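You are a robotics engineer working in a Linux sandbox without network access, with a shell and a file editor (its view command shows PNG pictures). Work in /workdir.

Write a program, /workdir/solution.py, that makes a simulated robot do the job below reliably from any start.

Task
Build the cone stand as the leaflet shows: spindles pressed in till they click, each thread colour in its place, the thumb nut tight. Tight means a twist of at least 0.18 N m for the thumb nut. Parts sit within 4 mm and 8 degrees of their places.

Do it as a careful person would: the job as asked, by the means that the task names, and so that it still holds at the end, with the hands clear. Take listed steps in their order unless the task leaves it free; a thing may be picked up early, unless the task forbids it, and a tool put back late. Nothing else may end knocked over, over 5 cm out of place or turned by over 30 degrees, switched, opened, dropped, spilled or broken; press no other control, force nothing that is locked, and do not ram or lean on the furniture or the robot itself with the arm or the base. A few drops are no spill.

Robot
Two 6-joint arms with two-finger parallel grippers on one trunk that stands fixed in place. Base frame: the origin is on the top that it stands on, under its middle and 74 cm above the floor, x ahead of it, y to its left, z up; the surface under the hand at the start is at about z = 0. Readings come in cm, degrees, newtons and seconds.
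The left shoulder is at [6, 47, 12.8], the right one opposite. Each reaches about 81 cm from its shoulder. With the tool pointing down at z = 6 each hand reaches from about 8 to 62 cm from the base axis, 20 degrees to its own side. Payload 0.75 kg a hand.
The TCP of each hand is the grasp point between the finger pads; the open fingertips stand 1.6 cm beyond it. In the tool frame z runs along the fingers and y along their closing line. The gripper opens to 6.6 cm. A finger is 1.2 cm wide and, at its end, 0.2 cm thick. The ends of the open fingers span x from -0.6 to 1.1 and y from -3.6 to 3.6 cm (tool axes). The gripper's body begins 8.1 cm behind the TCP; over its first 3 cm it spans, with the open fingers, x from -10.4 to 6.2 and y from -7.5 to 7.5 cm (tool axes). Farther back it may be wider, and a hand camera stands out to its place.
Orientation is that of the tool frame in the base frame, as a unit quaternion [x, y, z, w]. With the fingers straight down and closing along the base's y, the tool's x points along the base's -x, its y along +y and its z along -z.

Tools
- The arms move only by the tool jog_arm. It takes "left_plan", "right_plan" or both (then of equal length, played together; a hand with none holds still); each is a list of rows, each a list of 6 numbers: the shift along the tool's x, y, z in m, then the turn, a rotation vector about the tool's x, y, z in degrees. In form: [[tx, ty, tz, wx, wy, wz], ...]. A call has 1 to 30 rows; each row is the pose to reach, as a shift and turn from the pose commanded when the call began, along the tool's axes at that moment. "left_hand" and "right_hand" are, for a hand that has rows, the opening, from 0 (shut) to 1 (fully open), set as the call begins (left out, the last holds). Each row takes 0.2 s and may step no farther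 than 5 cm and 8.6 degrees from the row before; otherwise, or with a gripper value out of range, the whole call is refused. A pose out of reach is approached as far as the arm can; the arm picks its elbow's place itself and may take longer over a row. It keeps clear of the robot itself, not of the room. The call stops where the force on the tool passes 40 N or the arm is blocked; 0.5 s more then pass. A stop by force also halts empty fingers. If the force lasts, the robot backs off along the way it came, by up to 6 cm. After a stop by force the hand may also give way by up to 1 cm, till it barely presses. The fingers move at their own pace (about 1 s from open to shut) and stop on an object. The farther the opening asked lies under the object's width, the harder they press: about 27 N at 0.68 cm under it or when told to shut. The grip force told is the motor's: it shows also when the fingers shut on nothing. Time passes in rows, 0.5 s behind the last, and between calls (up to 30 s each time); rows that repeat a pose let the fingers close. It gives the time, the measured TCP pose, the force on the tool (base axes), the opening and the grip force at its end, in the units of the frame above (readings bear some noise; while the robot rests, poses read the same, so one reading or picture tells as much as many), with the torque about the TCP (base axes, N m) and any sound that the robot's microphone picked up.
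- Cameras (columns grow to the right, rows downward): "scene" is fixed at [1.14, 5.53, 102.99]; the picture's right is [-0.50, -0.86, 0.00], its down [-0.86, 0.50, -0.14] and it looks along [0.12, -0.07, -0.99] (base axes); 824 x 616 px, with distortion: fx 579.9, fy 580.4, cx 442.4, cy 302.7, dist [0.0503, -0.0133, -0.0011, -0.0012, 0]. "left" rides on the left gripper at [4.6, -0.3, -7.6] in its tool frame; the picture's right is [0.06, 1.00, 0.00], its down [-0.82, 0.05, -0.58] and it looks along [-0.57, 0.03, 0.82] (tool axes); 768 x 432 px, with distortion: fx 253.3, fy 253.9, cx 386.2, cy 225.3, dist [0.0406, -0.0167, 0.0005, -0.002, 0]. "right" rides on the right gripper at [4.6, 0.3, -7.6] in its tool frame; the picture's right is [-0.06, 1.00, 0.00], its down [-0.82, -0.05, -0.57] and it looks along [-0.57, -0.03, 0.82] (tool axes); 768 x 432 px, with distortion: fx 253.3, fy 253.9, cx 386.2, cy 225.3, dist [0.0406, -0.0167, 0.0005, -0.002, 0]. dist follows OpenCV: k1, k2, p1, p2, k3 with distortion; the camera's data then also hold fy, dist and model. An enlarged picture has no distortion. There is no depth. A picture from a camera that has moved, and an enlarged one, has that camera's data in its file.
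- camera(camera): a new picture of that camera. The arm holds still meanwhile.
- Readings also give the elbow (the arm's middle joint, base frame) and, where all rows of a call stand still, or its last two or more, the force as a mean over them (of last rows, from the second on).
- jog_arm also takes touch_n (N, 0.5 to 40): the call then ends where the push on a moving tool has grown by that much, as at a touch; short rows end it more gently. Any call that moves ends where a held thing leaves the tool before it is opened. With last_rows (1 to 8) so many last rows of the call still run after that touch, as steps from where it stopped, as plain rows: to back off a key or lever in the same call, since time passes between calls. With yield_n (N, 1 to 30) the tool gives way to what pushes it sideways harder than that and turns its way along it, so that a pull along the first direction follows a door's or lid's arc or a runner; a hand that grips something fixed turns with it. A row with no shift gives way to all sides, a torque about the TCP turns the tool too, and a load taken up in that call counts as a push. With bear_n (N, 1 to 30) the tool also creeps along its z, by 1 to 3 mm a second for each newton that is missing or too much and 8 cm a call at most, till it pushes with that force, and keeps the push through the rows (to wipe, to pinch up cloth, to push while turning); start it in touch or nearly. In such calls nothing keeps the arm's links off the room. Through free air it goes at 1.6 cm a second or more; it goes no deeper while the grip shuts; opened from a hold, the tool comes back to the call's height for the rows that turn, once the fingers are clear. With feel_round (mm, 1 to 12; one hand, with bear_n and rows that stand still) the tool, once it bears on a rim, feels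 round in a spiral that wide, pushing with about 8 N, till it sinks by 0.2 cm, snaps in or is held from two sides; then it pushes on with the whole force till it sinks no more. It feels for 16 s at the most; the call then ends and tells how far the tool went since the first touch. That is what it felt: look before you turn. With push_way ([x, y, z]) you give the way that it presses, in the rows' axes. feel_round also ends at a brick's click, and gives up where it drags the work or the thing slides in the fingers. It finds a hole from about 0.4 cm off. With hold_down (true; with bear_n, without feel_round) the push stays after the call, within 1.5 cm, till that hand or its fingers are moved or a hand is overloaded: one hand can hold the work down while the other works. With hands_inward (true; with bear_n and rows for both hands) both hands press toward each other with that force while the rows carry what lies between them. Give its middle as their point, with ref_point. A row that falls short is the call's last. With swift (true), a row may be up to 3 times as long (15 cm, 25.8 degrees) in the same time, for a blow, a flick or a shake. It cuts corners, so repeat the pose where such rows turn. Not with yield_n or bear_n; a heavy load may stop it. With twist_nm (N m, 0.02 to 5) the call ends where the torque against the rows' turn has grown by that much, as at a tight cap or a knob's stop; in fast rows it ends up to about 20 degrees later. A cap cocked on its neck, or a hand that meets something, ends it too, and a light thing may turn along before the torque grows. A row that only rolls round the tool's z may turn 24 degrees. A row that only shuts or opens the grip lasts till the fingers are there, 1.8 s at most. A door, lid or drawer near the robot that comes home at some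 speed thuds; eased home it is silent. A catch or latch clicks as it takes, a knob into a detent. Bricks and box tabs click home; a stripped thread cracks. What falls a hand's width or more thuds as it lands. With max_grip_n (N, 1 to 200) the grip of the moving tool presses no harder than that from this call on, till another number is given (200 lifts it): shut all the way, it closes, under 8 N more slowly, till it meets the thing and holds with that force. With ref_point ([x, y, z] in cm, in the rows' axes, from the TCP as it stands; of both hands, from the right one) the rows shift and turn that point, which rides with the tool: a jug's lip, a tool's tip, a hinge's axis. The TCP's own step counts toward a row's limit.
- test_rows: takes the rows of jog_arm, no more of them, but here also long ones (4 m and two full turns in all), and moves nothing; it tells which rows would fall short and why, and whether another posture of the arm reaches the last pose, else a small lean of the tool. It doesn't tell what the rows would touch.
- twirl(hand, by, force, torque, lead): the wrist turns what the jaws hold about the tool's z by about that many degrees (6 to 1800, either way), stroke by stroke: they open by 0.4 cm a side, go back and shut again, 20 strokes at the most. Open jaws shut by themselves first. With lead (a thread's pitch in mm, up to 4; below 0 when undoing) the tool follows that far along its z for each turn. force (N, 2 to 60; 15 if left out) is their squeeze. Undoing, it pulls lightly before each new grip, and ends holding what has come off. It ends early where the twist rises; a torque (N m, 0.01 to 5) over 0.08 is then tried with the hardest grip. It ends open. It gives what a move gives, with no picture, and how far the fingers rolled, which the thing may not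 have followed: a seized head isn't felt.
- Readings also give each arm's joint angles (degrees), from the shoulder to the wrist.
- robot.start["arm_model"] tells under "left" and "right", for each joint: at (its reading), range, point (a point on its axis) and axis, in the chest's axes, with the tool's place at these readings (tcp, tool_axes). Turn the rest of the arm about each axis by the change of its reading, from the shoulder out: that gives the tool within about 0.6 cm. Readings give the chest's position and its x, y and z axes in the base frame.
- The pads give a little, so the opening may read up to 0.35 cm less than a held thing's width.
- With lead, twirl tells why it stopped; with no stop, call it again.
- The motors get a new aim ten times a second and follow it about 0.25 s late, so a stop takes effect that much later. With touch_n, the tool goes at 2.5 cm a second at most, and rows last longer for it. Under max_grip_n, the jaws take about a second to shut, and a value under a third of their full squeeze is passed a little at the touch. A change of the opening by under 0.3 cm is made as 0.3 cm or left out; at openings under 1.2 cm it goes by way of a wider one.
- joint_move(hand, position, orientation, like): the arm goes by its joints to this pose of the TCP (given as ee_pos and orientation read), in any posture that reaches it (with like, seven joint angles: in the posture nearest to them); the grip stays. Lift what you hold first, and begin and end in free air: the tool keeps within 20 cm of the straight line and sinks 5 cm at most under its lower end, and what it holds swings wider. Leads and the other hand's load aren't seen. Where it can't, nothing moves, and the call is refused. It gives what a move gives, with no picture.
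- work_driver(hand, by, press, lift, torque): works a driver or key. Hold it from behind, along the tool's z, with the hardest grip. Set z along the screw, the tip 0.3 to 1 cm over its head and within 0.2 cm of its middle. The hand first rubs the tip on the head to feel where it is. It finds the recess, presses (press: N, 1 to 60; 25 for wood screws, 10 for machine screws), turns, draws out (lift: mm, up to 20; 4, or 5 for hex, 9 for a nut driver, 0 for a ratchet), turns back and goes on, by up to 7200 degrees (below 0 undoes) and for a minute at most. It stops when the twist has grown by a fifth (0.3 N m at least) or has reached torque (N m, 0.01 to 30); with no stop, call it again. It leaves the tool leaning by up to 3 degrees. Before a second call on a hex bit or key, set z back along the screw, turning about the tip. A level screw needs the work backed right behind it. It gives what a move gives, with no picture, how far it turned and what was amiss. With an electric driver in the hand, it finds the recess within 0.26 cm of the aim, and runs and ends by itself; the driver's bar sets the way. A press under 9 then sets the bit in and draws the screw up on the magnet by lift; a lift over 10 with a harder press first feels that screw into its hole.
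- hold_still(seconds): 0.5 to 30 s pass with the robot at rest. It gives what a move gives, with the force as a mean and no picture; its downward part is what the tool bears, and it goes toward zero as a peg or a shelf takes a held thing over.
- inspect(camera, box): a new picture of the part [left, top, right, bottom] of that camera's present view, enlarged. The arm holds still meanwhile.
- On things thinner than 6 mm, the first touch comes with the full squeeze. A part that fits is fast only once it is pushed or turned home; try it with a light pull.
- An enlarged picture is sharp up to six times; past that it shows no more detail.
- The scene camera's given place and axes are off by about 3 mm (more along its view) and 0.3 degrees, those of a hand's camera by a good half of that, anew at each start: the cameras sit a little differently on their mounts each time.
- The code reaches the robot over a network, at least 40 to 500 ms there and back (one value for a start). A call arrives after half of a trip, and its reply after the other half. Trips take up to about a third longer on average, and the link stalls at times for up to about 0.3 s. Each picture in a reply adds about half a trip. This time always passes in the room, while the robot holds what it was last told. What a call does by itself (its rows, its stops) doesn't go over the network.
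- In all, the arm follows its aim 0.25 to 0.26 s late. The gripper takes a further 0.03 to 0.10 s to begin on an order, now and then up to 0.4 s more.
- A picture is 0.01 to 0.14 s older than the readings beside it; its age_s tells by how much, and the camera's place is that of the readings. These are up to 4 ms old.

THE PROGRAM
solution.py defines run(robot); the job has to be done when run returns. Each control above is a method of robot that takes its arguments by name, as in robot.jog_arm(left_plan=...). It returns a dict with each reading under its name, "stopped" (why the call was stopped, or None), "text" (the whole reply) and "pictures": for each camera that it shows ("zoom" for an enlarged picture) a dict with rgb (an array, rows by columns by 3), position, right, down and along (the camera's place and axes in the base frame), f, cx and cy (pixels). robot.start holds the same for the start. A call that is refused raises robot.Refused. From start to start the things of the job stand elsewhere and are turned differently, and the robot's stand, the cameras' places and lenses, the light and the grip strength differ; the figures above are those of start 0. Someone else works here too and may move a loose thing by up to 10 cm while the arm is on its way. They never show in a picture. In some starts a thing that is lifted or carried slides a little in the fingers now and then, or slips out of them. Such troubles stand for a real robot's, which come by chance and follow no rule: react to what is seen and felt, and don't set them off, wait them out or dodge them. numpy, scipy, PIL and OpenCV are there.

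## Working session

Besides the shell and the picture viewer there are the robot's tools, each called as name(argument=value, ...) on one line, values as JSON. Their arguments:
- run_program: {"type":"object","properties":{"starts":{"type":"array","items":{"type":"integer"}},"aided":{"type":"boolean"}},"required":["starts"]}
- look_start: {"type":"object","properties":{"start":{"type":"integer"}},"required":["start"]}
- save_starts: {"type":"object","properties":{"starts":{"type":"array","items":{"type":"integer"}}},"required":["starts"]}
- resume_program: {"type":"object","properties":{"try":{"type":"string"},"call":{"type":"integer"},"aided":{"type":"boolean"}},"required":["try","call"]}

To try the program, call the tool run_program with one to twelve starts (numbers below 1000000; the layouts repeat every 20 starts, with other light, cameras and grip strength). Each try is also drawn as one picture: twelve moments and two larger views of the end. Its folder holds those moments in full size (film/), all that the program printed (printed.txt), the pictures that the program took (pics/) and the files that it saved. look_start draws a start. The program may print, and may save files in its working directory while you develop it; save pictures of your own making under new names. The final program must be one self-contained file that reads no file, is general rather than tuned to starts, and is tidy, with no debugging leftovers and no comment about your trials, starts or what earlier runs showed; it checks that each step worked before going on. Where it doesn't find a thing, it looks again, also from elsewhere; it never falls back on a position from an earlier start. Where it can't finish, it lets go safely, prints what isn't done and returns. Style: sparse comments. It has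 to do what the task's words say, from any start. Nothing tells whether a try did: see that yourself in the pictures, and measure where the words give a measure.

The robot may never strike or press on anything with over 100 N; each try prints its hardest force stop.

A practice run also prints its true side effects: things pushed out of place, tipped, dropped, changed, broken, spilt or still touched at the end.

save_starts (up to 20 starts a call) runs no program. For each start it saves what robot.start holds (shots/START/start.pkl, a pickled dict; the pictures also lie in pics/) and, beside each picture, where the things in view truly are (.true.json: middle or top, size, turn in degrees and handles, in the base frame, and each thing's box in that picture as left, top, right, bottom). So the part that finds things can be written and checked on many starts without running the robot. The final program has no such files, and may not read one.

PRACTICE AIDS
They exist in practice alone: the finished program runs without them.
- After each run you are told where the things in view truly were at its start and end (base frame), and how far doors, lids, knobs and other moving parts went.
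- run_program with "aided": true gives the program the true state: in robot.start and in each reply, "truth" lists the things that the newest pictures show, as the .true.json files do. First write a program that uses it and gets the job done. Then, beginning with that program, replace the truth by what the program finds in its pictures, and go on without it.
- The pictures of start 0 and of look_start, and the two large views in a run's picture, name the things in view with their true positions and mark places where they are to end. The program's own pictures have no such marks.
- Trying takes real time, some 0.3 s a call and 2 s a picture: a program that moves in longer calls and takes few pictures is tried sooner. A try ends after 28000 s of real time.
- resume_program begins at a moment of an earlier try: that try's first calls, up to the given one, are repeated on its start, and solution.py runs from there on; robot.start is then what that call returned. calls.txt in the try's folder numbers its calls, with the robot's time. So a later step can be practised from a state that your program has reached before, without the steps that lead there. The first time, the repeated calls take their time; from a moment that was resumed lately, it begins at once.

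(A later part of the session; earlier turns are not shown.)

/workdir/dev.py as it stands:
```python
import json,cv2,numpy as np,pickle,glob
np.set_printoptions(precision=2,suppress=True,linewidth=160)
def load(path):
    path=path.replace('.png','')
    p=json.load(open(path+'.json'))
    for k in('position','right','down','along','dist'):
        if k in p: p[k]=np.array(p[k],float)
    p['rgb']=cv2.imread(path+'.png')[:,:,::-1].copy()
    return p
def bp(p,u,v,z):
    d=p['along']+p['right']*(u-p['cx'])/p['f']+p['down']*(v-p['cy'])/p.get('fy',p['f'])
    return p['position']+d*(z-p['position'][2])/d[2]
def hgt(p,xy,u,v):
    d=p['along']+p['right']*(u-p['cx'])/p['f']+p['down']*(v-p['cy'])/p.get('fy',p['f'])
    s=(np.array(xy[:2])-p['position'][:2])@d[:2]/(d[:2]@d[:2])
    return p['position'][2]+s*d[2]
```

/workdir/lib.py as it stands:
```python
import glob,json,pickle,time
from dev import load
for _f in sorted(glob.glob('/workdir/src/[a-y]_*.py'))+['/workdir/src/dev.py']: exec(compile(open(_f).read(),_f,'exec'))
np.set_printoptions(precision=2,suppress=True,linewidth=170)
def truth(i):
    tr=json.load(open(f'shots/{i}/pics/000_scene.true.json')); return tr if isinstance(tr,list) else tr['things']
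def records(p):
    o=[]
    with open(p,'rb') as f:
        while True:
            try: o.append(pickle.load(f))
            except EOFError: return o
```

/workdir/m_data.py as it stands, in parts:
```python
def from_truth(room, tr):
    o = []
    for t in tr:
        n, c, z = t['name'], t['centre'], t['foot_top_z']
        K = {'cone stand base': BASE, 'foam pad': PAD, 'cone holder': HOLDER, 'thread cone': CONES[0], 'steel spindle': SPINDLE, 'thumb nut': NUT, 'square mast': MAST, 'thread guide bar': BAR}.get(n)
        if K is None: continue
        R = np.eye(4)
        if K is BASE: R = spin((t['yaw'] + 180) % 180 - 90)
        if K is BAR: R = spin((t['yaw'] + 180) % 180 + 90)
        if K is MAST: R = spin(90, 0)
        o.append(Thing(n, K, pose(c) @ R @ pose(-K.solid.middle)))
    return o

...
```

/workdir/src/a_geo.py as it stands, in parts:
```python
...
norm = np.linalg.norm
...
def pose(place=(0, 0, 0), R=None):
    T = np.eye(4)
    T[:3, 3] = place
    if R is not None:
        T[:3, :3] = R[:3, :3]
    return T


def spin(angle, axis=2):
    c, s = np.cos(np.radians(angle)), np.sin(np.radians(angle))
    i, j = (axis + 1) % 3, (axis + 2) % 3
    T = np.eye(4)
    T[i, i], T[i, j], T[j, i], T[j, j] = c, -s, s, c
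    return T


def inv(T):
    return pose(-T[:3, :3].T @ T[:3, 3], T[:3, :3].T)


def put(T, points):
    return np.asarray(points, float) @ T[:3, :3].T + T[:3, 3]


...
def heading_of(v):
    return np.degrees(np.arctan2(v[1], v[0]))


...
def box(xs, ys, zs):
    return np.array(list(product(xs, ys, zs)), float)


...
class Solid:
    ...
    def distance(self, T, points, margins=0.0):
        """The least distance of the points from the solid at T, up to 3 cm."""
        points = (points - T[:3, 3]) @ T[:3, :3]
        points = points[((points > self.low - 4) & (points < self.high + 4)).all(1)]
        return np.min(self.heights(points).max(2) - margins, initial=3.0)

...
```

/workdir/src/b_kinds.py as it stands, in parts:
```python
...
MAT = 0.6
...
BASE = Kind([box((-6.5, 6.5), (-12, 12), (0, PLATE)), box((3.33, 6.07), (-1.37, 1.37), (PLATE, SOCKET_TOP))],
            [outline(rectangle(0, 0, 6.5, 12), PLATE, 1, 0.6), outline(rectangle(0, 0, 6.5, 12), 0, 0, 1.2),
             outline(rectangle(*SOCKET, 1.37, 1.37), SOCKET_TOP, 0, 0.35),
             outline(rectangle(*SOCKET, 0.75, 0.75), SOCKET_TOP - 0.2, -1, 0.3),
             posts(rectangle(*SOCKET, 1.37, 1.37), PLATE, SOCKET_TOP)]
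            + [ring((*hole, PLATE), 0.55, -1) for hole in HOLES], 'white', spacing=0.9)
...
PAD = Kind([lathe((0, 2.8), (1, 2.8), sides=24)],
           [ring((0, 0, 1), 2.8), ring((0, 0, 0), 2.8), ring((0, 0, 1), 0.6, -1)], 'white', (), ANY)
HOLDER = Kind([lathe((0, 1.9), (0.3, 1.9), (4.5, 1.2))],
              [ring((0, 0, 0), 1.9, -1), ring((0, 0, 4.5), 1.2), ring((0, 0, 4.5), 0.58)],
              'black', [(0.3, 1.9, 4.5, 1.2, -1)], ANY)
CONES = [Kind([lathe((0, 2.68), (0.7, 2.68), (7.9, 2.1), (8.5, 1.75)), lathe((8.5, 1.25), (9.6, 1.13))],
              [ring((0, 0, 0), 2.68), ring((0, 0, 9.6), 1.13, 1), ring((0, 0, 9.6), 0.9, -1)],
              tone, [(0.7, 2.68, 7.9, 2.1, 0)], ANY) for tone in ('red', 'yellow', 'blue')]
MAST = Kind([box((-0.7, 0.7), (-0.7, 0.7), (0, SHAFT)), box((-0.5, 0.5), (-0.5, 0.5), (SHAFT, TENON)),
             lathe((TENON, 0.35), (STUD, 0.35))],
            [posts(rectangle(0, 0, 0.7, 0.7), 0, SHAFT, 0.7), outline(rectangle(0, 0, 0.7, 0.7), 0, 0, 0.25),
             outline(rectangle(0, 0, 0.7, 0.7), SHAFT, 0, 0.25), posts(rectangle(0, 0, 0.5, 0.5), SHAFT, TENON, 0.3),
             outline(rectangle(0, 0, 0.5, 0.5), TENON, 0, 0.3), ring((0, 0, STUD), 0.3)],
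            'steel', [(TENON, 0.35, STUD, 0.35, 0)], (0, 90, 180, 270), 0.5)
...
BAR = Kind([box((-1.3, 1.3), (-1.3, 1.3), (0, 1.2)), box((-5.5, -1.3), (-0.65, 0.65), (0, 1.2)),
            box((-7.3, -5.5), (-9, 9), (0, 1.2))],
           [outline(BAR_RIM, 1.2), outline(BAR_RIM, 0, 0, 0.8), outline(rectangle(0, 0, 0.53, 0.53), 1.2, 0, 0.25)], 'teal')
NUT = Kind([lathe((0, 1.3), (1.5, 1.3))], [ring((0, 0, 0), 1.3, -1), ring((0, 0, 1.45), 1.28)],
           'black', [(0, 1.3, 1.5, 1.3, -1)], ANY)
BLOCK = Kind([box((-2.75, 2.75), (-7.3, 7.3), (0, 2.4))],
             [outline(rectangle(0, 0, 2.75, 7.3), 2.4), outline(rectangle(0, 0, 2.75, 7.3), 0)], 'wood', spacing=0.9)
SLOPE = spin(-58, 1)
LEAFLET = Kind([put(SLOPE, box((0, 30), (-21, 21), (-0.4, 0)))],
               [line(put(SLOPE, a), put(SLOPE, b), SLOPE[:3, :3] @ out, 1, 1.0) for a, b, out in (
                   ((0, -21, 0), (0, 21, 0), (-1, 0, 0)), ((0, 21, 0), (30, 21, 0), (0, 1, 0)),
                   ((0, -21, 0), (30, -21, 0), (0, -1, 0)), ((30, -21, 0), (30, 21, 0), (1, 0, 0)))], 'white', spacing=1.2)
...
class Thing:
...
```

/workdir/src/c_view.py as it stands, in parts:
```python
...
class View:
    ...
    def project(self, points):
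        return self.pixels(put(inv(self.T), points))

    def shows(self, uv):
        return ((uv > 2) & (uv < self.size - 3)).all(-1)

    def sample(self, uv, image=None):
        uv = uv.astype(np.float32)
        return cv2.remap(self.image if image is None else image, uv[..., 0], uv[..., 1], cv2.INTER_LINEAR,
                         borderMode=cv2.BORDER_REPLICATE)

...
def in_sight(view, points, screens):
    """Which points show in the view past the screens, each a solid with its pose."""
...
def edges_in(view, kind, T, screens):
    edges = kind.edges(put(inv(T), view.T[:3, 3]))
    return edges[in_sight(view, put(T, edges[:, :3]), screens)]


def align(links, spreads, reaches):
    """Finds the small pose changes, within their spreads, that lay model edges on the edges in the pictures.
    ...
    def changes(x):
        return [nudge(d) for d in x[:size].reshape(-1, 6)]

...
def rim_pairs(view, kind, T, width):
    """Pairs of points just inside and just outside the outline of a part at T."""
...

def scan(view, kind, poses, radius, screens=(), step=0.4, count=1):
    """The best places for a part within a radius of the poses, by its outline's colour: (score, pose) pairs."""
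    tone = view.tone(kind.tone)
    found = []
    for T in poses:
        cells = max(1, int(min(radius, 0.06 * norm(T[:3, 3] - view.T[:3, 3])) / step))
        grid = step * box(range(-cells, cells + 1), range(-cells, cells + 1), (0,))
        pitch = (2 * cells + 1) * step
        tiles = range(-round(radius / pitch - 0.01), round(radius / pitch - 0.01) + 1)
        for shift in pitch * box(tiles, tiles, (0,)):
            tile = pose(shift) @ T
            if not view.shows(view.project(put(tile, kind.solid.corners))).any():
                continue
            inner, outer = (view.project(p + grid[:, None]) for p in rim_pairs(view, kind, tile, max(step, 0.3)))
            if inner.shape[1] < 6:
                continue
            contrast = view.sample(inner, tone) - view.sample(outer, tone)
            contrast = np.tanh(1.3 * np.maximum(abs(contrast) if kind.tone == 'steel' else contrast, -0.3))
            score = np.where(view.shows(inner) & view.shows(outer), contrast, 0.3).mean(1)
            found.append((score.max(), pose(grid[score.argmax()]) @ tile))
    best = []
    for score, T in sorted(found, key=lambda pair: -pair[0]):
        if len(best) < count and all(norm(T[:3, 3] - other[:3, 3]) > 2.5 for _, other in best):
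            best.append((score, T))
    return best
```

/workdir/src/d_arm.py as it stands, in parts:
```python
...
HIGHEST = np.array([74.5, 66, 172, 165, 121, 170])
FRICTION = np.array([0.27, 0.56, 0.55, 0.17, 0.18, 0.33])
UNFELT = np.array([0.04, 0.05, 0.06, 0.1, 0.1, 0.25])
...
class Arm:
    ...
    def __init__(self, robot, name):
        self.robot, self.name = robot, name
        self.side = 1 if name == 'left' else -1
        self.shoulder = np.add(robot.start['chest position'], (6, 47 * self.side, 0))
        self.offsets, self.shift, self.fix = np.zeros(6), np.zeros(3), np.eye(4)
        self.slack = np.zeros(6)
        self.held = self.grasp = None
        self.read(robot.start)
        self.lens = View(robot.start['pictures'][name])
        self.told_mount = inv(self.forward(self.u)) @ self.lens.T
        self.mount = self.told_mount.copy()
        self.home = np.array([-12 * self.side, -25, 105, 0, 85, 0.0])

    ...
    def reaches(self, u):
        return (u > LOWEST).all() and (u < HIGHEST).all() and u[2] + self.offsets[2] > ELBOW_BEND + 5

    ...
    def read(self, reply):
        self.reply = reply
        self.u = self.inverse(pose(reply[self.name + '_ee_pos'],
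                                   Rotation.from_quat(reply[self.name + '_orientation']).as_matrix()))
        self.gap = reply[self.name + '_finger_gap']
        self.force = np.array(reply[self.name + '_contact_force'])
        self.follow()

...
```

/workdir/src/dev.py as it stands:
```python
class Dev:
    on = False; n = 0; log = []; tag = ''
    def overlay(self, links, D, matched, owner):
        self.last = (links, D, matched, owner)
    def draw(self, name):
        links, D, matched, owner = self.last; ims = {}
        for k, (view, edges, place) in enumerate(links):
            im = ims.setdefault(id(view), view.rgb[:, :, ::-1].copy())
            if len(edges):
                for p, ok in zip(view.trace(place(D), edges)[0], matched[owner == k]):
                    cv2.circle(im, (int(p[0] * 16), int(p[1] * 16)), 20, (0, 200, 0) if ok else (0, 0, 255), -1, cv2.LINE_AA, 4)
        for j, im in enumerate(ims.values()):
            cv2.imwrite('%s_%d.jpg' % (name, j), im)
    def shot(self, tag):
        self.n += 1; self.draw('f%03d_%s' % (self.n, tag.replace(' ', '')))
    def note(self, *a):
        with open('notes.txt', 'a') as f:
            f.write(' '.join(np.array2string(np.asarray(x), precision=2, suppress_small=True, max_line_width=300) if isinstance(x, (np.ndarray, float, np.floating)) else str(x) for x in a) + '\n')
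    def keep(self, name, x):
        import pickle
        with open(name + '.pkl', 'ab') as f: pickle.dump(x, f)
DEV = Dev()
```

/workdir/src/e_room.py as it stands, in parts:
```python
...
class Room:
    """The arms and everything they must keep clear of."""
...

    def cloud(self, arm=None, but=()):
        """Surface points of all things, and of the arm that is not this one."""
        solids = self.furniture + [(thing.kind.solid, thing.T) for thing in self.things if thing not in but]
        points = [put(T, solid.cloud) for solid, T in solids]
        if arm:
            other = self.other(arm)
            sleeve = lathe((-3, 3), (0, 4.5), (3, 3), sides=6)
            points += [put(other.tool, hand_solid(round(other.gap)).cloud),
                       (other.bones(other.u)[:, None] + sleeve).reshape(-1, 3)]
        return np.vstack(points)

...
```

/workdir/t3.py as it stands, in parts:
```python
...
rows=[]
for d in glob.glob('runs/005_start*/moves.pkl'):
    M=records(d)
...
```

View /workdir/view/a.png

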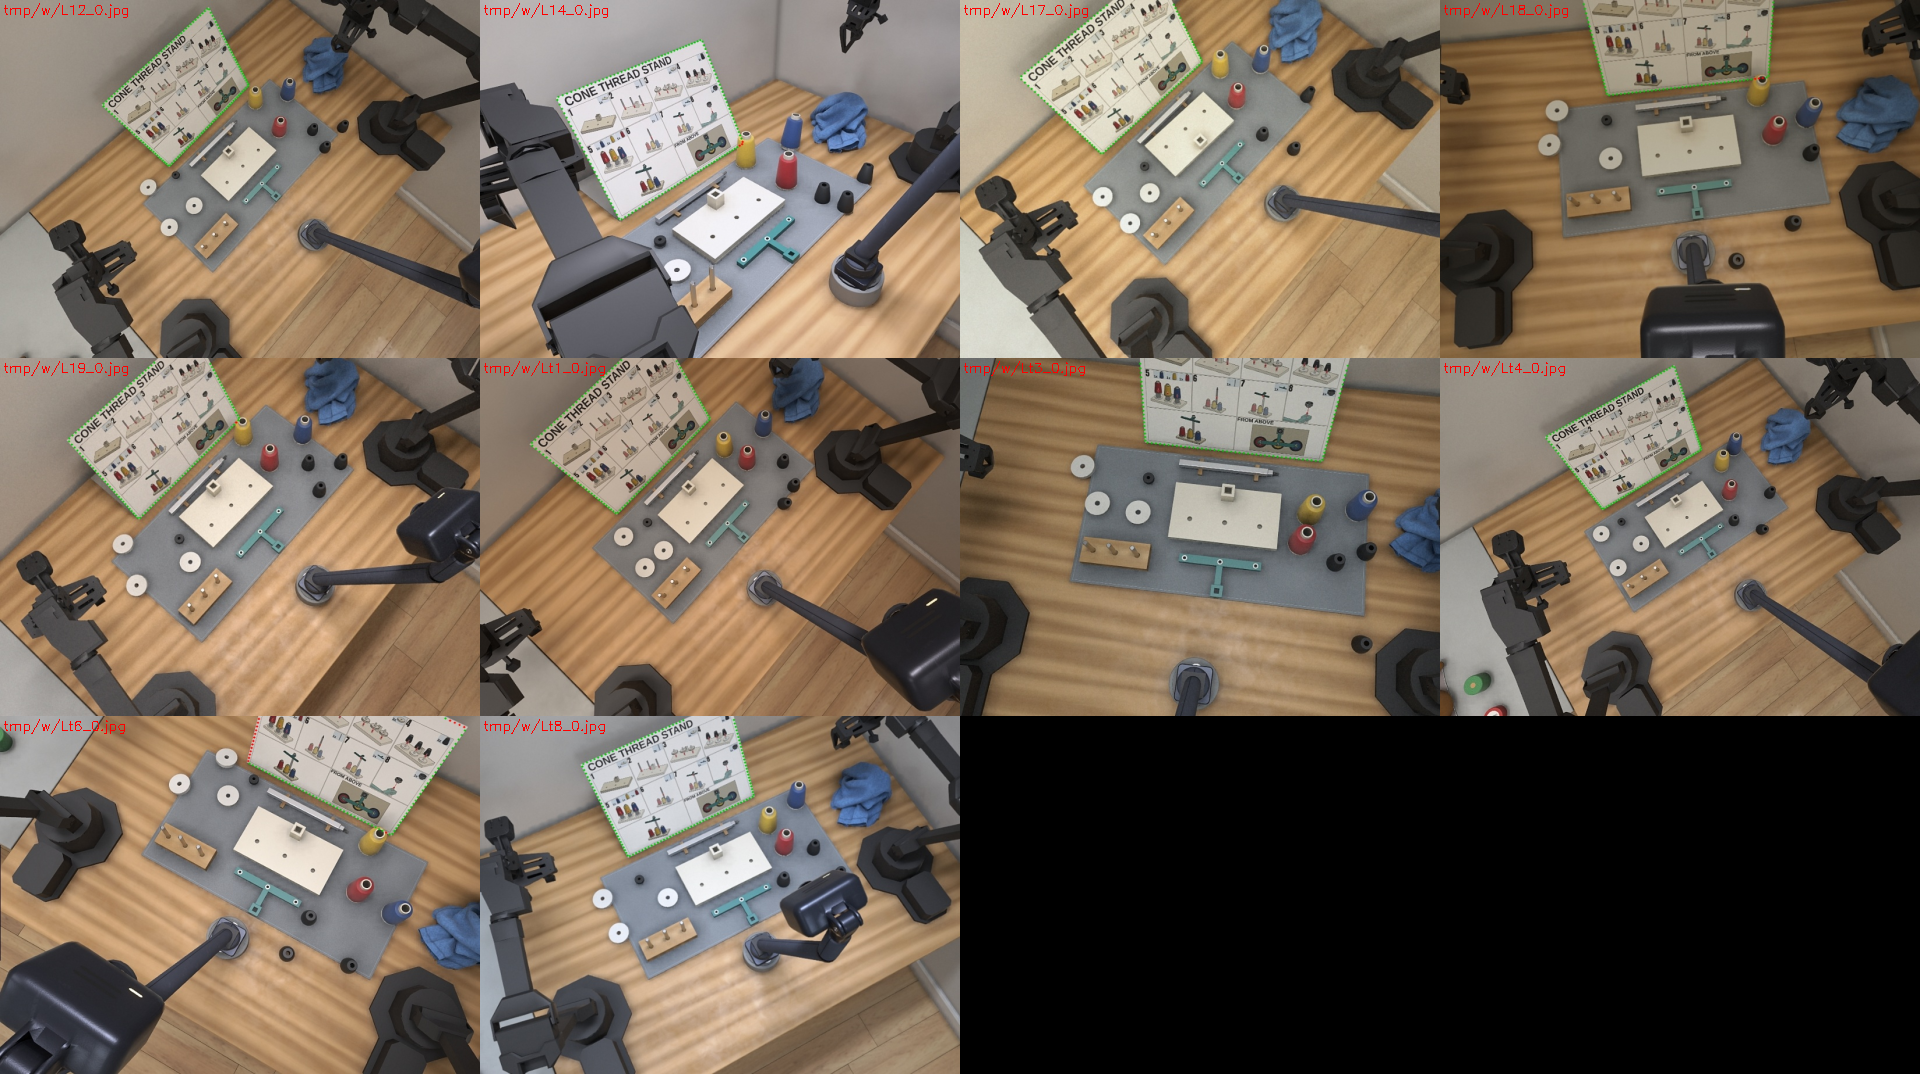

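```bash
cd /workdir; python3 - <<'E'
s=open('src/b_kinds.py').read()
s=s.replace("SLOPE = spin(-58, 1)","SLOPE = spin(-60, 1)")
open('src/b_kinds.py','w').write(s)
s=open('src/d_arm.py').read()
s=s.replace("FRICTION = np.array([0.27, 0.56, 0.55, 0.17, 0.18, 0.33])","FRICTION = np.array([0.24, 0.48, 0.45, 0.06, 0.08, 0.2])")
open('src/d_arm.py','w').write(s)
E
cat > src/g_find.py <<'E'
# ---------------------------------------------------------------- finding things

def resting(kind, place, yaw, fallen=False, floor=MAT):
    """The pose of a part with its middle over the place, standing or on its side."""
    R = spin(yaw)
    if fallen:
        z0, r0, z1, r1, _ = kind.flanks[0]
        R = R @ spin(90 + np.degrees(np.arctan2(r0 - r1, z1 - z0)), 0)
    T = R @ pose(-kind.solid.middle)
    return pose((*place[:2], floor - put(T, kind.solid.corners)[:, 2].min())) @ T


def refine(view, kind, T, screens, rise=0.3, tilt=0.5, reaches=(0.6, 0.4, 0.25, 0.15)):
    """Fits a part's edges, starting from T. Gives its pose, the share of edges that match and their number."""
    for stage in (reaches[:2], reaches[2:]):
        middle = pose(put(T, kind.solid.middle))
        upright = kind.round and T[2, 2] > 0.9
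        changes, (matched,) = align([(view, edges_in(view, kind, T, screens),
                                      lambda D: inv(view.T) @ middle @ D[0] @ inv(middle) @ T)],
                                    [(0.6, 0.6, rise, tilt, tilt, 0.01 if upright else 5)], stage)
        T = middle @ changes[0] @ inv(middle) @ T
        rise, tilt = rise / 2, tilt / 2
    return T, matched.sum() / max(len(matched), 12), matched.sum()


def spot(room, view, kind, poses, radius, but=(), least=0.55):
    """The likeliest part of that kind round the poses that is not known yet: (merit, pose), or None."""
    screens, found = room.screens(but), []
    step = 0.6 if norm(kind.solid.high - kind.solid.low) > 16 and kind is not MAST else 0.35
    for score, T in scan(view, kind, poses, radius, step=step, count=12):
        middle = put(T, kind.solid.middle)
        if score < 0.45 or len(found) == 4:
            break
        if not in_sight(view, middle[None], [(solid, at, 0.5) for solid, at, _ in screens])[0] or room.taken(kind, T, but):
            continue
        T, share, _ = refine(view, kind, T, screens, tilt=3 if kind.round else 0.1)
        found.append(((score + share) / 2, T))
    DEV.cands = [round(f[0], 2) for f in sorted(found, key=lambda pair: -pair[0])]  #dev
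    found = max(found, key=lambda pair: pair[0], default=None)
    return found if found and found[0] > least else None


E
cat > t5.py <<'E'
from lib import *
class F: pass
def taken(room,kind,T,but):
    P=put(T,kind.solid.middle)[None]
    return any(s.distance(at,P)<0.5 for s,at in room.furniture+[(t.kind.solid,t.T) for t in room.things if t not in but])
Room.taken=taken
NAMES={BASE:'cone stand base',PAD:'foam pad',HOLDER:'cone holder',NUT:'thumb nut',MAST:'square mast',BAR:'thread guide bar',BLOCK:'steel spindle',**{c:'thread cone' for c in CONES}}
for d in sorted(glob.glob('runs/005_start*')):
    st=int(d.split('start')[1]); f=F(); f.start=pickle.load(open(f'shots/{st}/start.pkl','rb')); room=Room(f)
    for a in room.arms: a.u=a.home
    r=records(d+'/scene.pkl')[0]; v=View(r['pictures']['scene']); tr=truth(st); o=''; t0=time.time(); off=0
    for kind,n in((BASE,1),(LEAFLET,1),(BLOCK,1),(CONES[0],1),(CONES[1],1),(CONES[2],1),(BAR,1),(PAD,3),(HOLDER,3),(MAST,1),(NUT,1)):
        for k in range(n):
            c=(24,0) if kind is not LEAFLET else (50,0)
            yaws=(0,180) if kind in(BASE,BAR,MAST) else (0,)
            P=[resting(kind,c,y,kind is MAST,0 if kind is LEAFLET else 1.3 if kind is MAST else MAT) for y in yaws]
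            g=spot(room,v,kind,P,38 if kind is not LEAFLET else 18)
            if not g: o+=' %s NONE%s'%(NAMES.get(kind,'leaf')[-4:],DEV.cands[:1]); continue
            t=Thing('x',kind,g[1]); room.things.append(t)
            e=min([t.middle[:2]-x['centre'][:2]-off for x in tr if x['name']==NAMES.get(kind)] or [np.zeros(2)],key=norm)
            if kind is BASE: off=e
            o+=' %s %.2f/%.2f%s'%(NAMES.get(kind,'leaf')[-4:],g[0],(DEV.cands+[0])[1],'' if norm(e)<.6 else '(%.1f)'%norm(e))
            if kind in(BASE,BAR,MAST): o+='[%.0f]'%heading_of(t.T[:3,0])
    print(st,'%.0fs'%(time.time()-t0),o)
E
python3 t5.py | sed 's/np.float64//g'
```

```text
1 5s  base 0.76/0.47[180] leaf 0.95/0.55 ndle 0.99/0.61 cone 0.95/0.00 cone 0.95/0.00 cone 0.86/0.00  bar 0.80/0.56[180]  pad 0.94/0.94  pad 0.94/0.93  pad 0.93/0.37 lder 0.88/0.76 lder 0.76/0.48 lder NONE[(0.48)] mast 0.83/0.71[-0]  nut 0.77/0.56
12 4s  base 0.94/0.52[1] leaf 0.94/0.53 ndle 0.97/0.58 cone 0.92/0.00 cone 0.83/0.00 cone 0.85/0.43  bar 0.86/0.65[-179]  pad 0.97/0.94  pad 0.94/0.91  pad 0.91/0.41 lder 0.91/0.89 lder 0.89/0.88 lder 0.88/0.49 mast 0.81/0.72[1]  nut 0.81/0.39
14 4s  base 0.88/0.44[2] leaf 0.96/0.57 ndle 0.58/0.58(29.1) cone 0.78/0.00 cone 0.64/0.00(1.0) cone 0.76/0.00  bar 0.98/0.72[-178]  pad 0.90/0.54  pad NONE[(0.54)]  pad NONE[(0.54)] lder 0.93/0.90 lder 0.90/0.45 lder NONE[(0.45)] mast 0.63/0.54(50.7)[-179]  nut 0.90/0.49
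17 5s  base 0.90/0.50[178] leaf 0.88/0.51 ndle 0.87/0.50 cone 0.86/0.00 cone 0.87/0.00 cone 0.83/0.00  bar 0.81/0.56[180]  pad 0.93/0.93  pad 0.93/0.93  pad 0.93/0.43 lder 0.89/0.85 lder 0.85/0.68 lder 0.68/0.46 mast 0.79/0.69[-0]  nut 0.74/0.64
18 5s  base 0.75/0.44[-180] leaf 0.85/0.53 ndle 0.99/0.49 cone 0.95/0.00 cone 0.92/0.00 cone 0.87/0.00  bar 0.91/0.64[-180]  pad 0.93/0.90  pad 0.90/0.85  pad 0.85/0.48 lder 0.88/0.87 lder 0.87/0.86 lder 0.86/0.41 mast 0.90/0.77[-0]  nut 0.74/0.43
19 4s  base 0.88/0.47(1.2)[-2] leaf 0.85/0.42 ndle 0.99/0.53 cone 0.88/0.00 cone 0.89/0.00 cone 0.86/0.00  bar 0.90/0.59[180]  pad 0.95/0.92  pad 0.92/0.90  pad 0.90/0.45 lder 0.92/0.84 lder 0.84/0.47 lder NONE[(0.47)] mast 0.78/0.70[-0]  nut 0.73/0.56
3 4s  base 0.95/0.45[-0] leaf 0.87/0.48 ndle 0.99/0.55 cone 0.95/0.00 cone 0.96/0.00 cone 0.93/0.00  bar 0.90/0.63[180]  pad 0.97/0.96  pad 0.96/0.94  pad 0.94/0.33 lder 0.91/0.89 lder 0.89/0.84 lder 0.84/0.48 mast 0.90/0.83[-0]  nut 0.82/0.00
4 4s  base 0.95/0.50(0.7)[-1] leaf 0.95/0.53 ndle 0.86/0.48 cone 0.94/0.00 cone 0.91/0.49 cone 0.84/0.00  bar 0.87/0.56[179]  pad 0.95/0.91  pad 0.91/0.78  pad 0.78/0.48 lder 0.94/0.82 lder 0.82/0.77 lder 0.77/0.55 mast 0.81/0.69[-1]  nut 0.82/0.50
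6 4s  base 0.93/0.47(1.0)[1] leaf 0.86/0.45 ndle 0.98/0.62 cone 0.96/0.00 cone 0.96/0.00 cone 0.95/0.44  bar 0.87/0.65[-180]  pad 0.96/0.92  pad 0.92/0.65  pad 0.65/0.42 lder 0.95/0.81 lder 0.81/0.61 lder 0.61/0.44(0.8) mast 0.88/0.79[0]  nut 0.82/0.36
8 4s  base 0.96/0.49[0] leaf 0.96/0.47 ndle 0.98/0.52 cone 0.84/0.00 cone 0.86/0.00 cone 0.87/0.53  bar 0.88/0.54[-180]  pad 0.94/0.92  pad 0.92/0.92  pad 0.92/0.56 lder 0.87/0.82 lder 0.82/0.55 lder 0.55/0.44(15.1) mast 0.71/0.64[-180]  nut 0.72/0.58
```

```bash
cd /workdir; python3 - <<'E'
s=open('src/c_view.py').read()
a=s.index("def scan(")
s=s[:a]+'''def scan(view, kind, poses, radius, step=0.35):
    """Places within a radius of the poses where the outline of a part shows by its colour: (score, pose), best first."""
    tone = view.tone(kind.tone)
    found = []
    for T in poses:
        cells = max(1, int(min(radius, 0.06 * norm(T[:3, 3] - view.T[:3, 3])) / step))
        grid = step * box(range(-cells, cells + 1), range(-cells, cells + 1), (0,))
        pitch = (2 * cells + 1) * step
        tiles = range(-round(radius / pitch - 0.01), round(radius / pitch - 0.01) + 1)
        peaks = []
        for shift in pitch * box(tiles, tiles, (0,)):
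            tile = pose(shift) @ T
            if not view.shows(view.project(put(tile, kind.solid.corners))).any():
                continue
            inner, outer = (view.project(p + grid[:, None]) for p in rim_pairs(view, kind, tile, max(step, 0.3)))
            if inner.shape[1] < 6:
                continue
            contrast = view.sample(inner, tone) - view.sample(outer, tone)
            contrast = np.tanh(1.3 * np.maximum(abs(contrast) if kind.tone == 'steel' else contrast, -0.3))
            score = np.where(view.shows(inner) & view.shows(outer), contrast, 0.3).mean(1)
            top = cv2.dilate(score.reshape(2 * cells + 1, -1), np.ones((5, 5))).ravel()
            peaks += [(score[k], shift + grid[k]) for k in np.flatnonzero((score >= top) & (score > 0.42))]
        kept = []
        for score, shift in sorted(peaks, key=lambda pair: -pair[0])[:150]:
            if all(norm(shift - other) > 2 for other in kept):
                kept.append(shift)
                found.append((score, pose(shift) @ T))
    return sorted(found, key=lambda pair: -pair[0])


'''
open('src/c_view.py','w').write(s)
s=open('src/g_find.py').read()
s=s.replace("scan(view, kind, poses, radius, step=step, count=12):","scan(view, kind, poses, radius, step):").replace("if score < 0.45 or len(found) == 4:","if len(found) == 5:")
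s=s.replace("room.taken(kind, T, but)","room.taken(middle, but)")
open('src/g_find.py','w').write(s)
s=open('src/e_room.py').read()
s=s.replace('''    def cloud(self, arm=None, but=()):
        """Surface points of all things, and of the arm that is not this one."""
        solids = self.furniture + [(thing.kind.solid, thing.T) for thing in self.things if thing not in but]
        points = [put(T, solid.cloud) for solid, T in solids]
''','''    def solids(self, but=()):
        return self.furniture + [(thing.kind.solid, thing.T) for thing in self.things if thing not in but]

    def taken(self, point, but=()):
        return any(solid.distance(T, point[None]) < 0.3 for solid, T in self.solids(but))

    def cloud(self, arm=None, but=()):
        """Surface points of all things, and of the arm that is not this one."""
        points = [put(T, solid.cloud) for solid, T in self.solids(but)]
''')
open('src/e_room.py','w').write(s)
s=open('t5.py').read()
a=s.index('def taken'); b=s.index('NAMES=')
open('t5.py','w').write(s[:a]+s[b:].replace("            t=Thing(","            if kind is MAST or kind is NUT: refine(v,kind,g[1],[]); DEV.draw('/tmp/w/M%d%d'%(st,kind is NUT))\n            t=Thing("))
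E
python3 t5.py | sed 's/np.float64//g' | sed 's/ cone [0-9./]* / /g;s/ leaf [0-9./]* / /'
```

```text
1 5s  base 0.96/0.76[-0] ndle 0.99/0.65 cone 0.95/0.00  bar 0.80/0.56[180]  pad 0.94/0.94  pad 0.94/0.93  pad 0.93/0.37 lder 0.88/0.87 lder 0.87/0.76 lder 0.76/0.48 mast 0.83/0.71[-0]  nut 0.77/0.50
12 5s  base 0.94/0.72[1] ndle 0.97/0.65 cone 0.83/0.51  bar 0.86/0.65[-179]  pad 0.97/0.94  pad 0.94/0.91  pad 0.91/0.46 lder 0.91/0.89 lder 0.89/0.88 lder 0.88/0.49 mast 0.81/0.72[1]  nut 0.81/0.39
14 4s  base 0.88/0.68[2] ndle 0.58/0.58(29.1) cone 0.64/0.41(1.0)  bar 0.98/0.72[-178]  pad 0.90/0.54  pad NONE[(0.54)]  pad NONE[(0.54)] lder 0.93/0.90 lder 0.90/0.45 lder NONE[(0.45)] mast 0.63/0.59(50.7)[-179]  nut 0.90/0.63
17 5s  base 0.90/0.71[178] ndle 0.87/0.60 cone 0.87/0.47  bar 0.81/0.56[180]  pad 0.93/0.93  pad 0.93/0.93  pad 0.93/0.47 lder 0.89/0.85 lder 0.85/0.82 lder 0.82/0.48 mast 0.79/0.69[-0]  nut 0.74/0.64
18 5s  base 0.92/0.75[0] ndle 0.99/0.66 cone 0.92/0.42  bar 0.91/0.64[-180]  pad 0.93/0.90  pad 0.90/0.90  pad 0.90/0.48 lder 0.88/0.87 lder 0.87/0.86 lder 0.86/0.41 mast 0.90/0.77[-0]  nut 0.74/0.43
19 4s  base 0.88/0.68(1.2)[-2] ndle 0.99/0.64 cone 0.89/0.41  bar 0.90/0.59[180]  pad 0.95/0.92  pad 0.92/0.90  pad 0.90/0.45 lder 0.92/0.88 lder 0.88/0.84 lder 0.84/0.47 mast 0.78/0.70[-0]  nut 0.73/0.56
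3 4s  base 0.95/0.73[-0] ndle 0.99/0.66 cone 0.96/0.40  bar 0.90/0.63[180]  pad 0.97/0.96  pad 0.96/0.94  pad 0.94/0.37 lder 0.91/0.89 lder 0.89/0.84 lder 0.84/0.48 mast 0.90/0.83[-0]  nut 0.82/0.00
4 5s  base 0.95/0.72(0.7)[-1] ndle 0.86/0.49 cone 0.91/0.49  bar 0.87/0.60[179]  pad 0.95/0.95  pad 0.95/0.91  pad 0.91/0.48 lder 0.94/0.82 lder 0.82/0.77 lder 0.77/0.55 mast 0.81/0.69[-1]  nut 0.82/0.50
6 5s  base 0.93/0.72(1.0)[1] ndle 0.98/0.67 cone 0.96/0.37  bar 0.87/0.65[-180]  pad 0.96/0.94  pad 0.94/0.92  pad 0.92/0.42 lder 0.95/0.81 lder 0.81/0.61 lder 0.61/0.44(0.8) mast 0.88/0.79[0]  nut 0.82/0.37
8 5s  base 0.96/0.73[0] ndle 0.98/0.75 cone 0.86/0.00  bar 0.88/0.61[-180]  pad 0.94/0.92  pad 0.92/0.92  pad 0.92/0.63 lder 0.87/0.82 lder 0.82/0.55 lder 0.55/0.48(15.1) mast 0.71/0.64[-180]  nut 0.72/0.57
```

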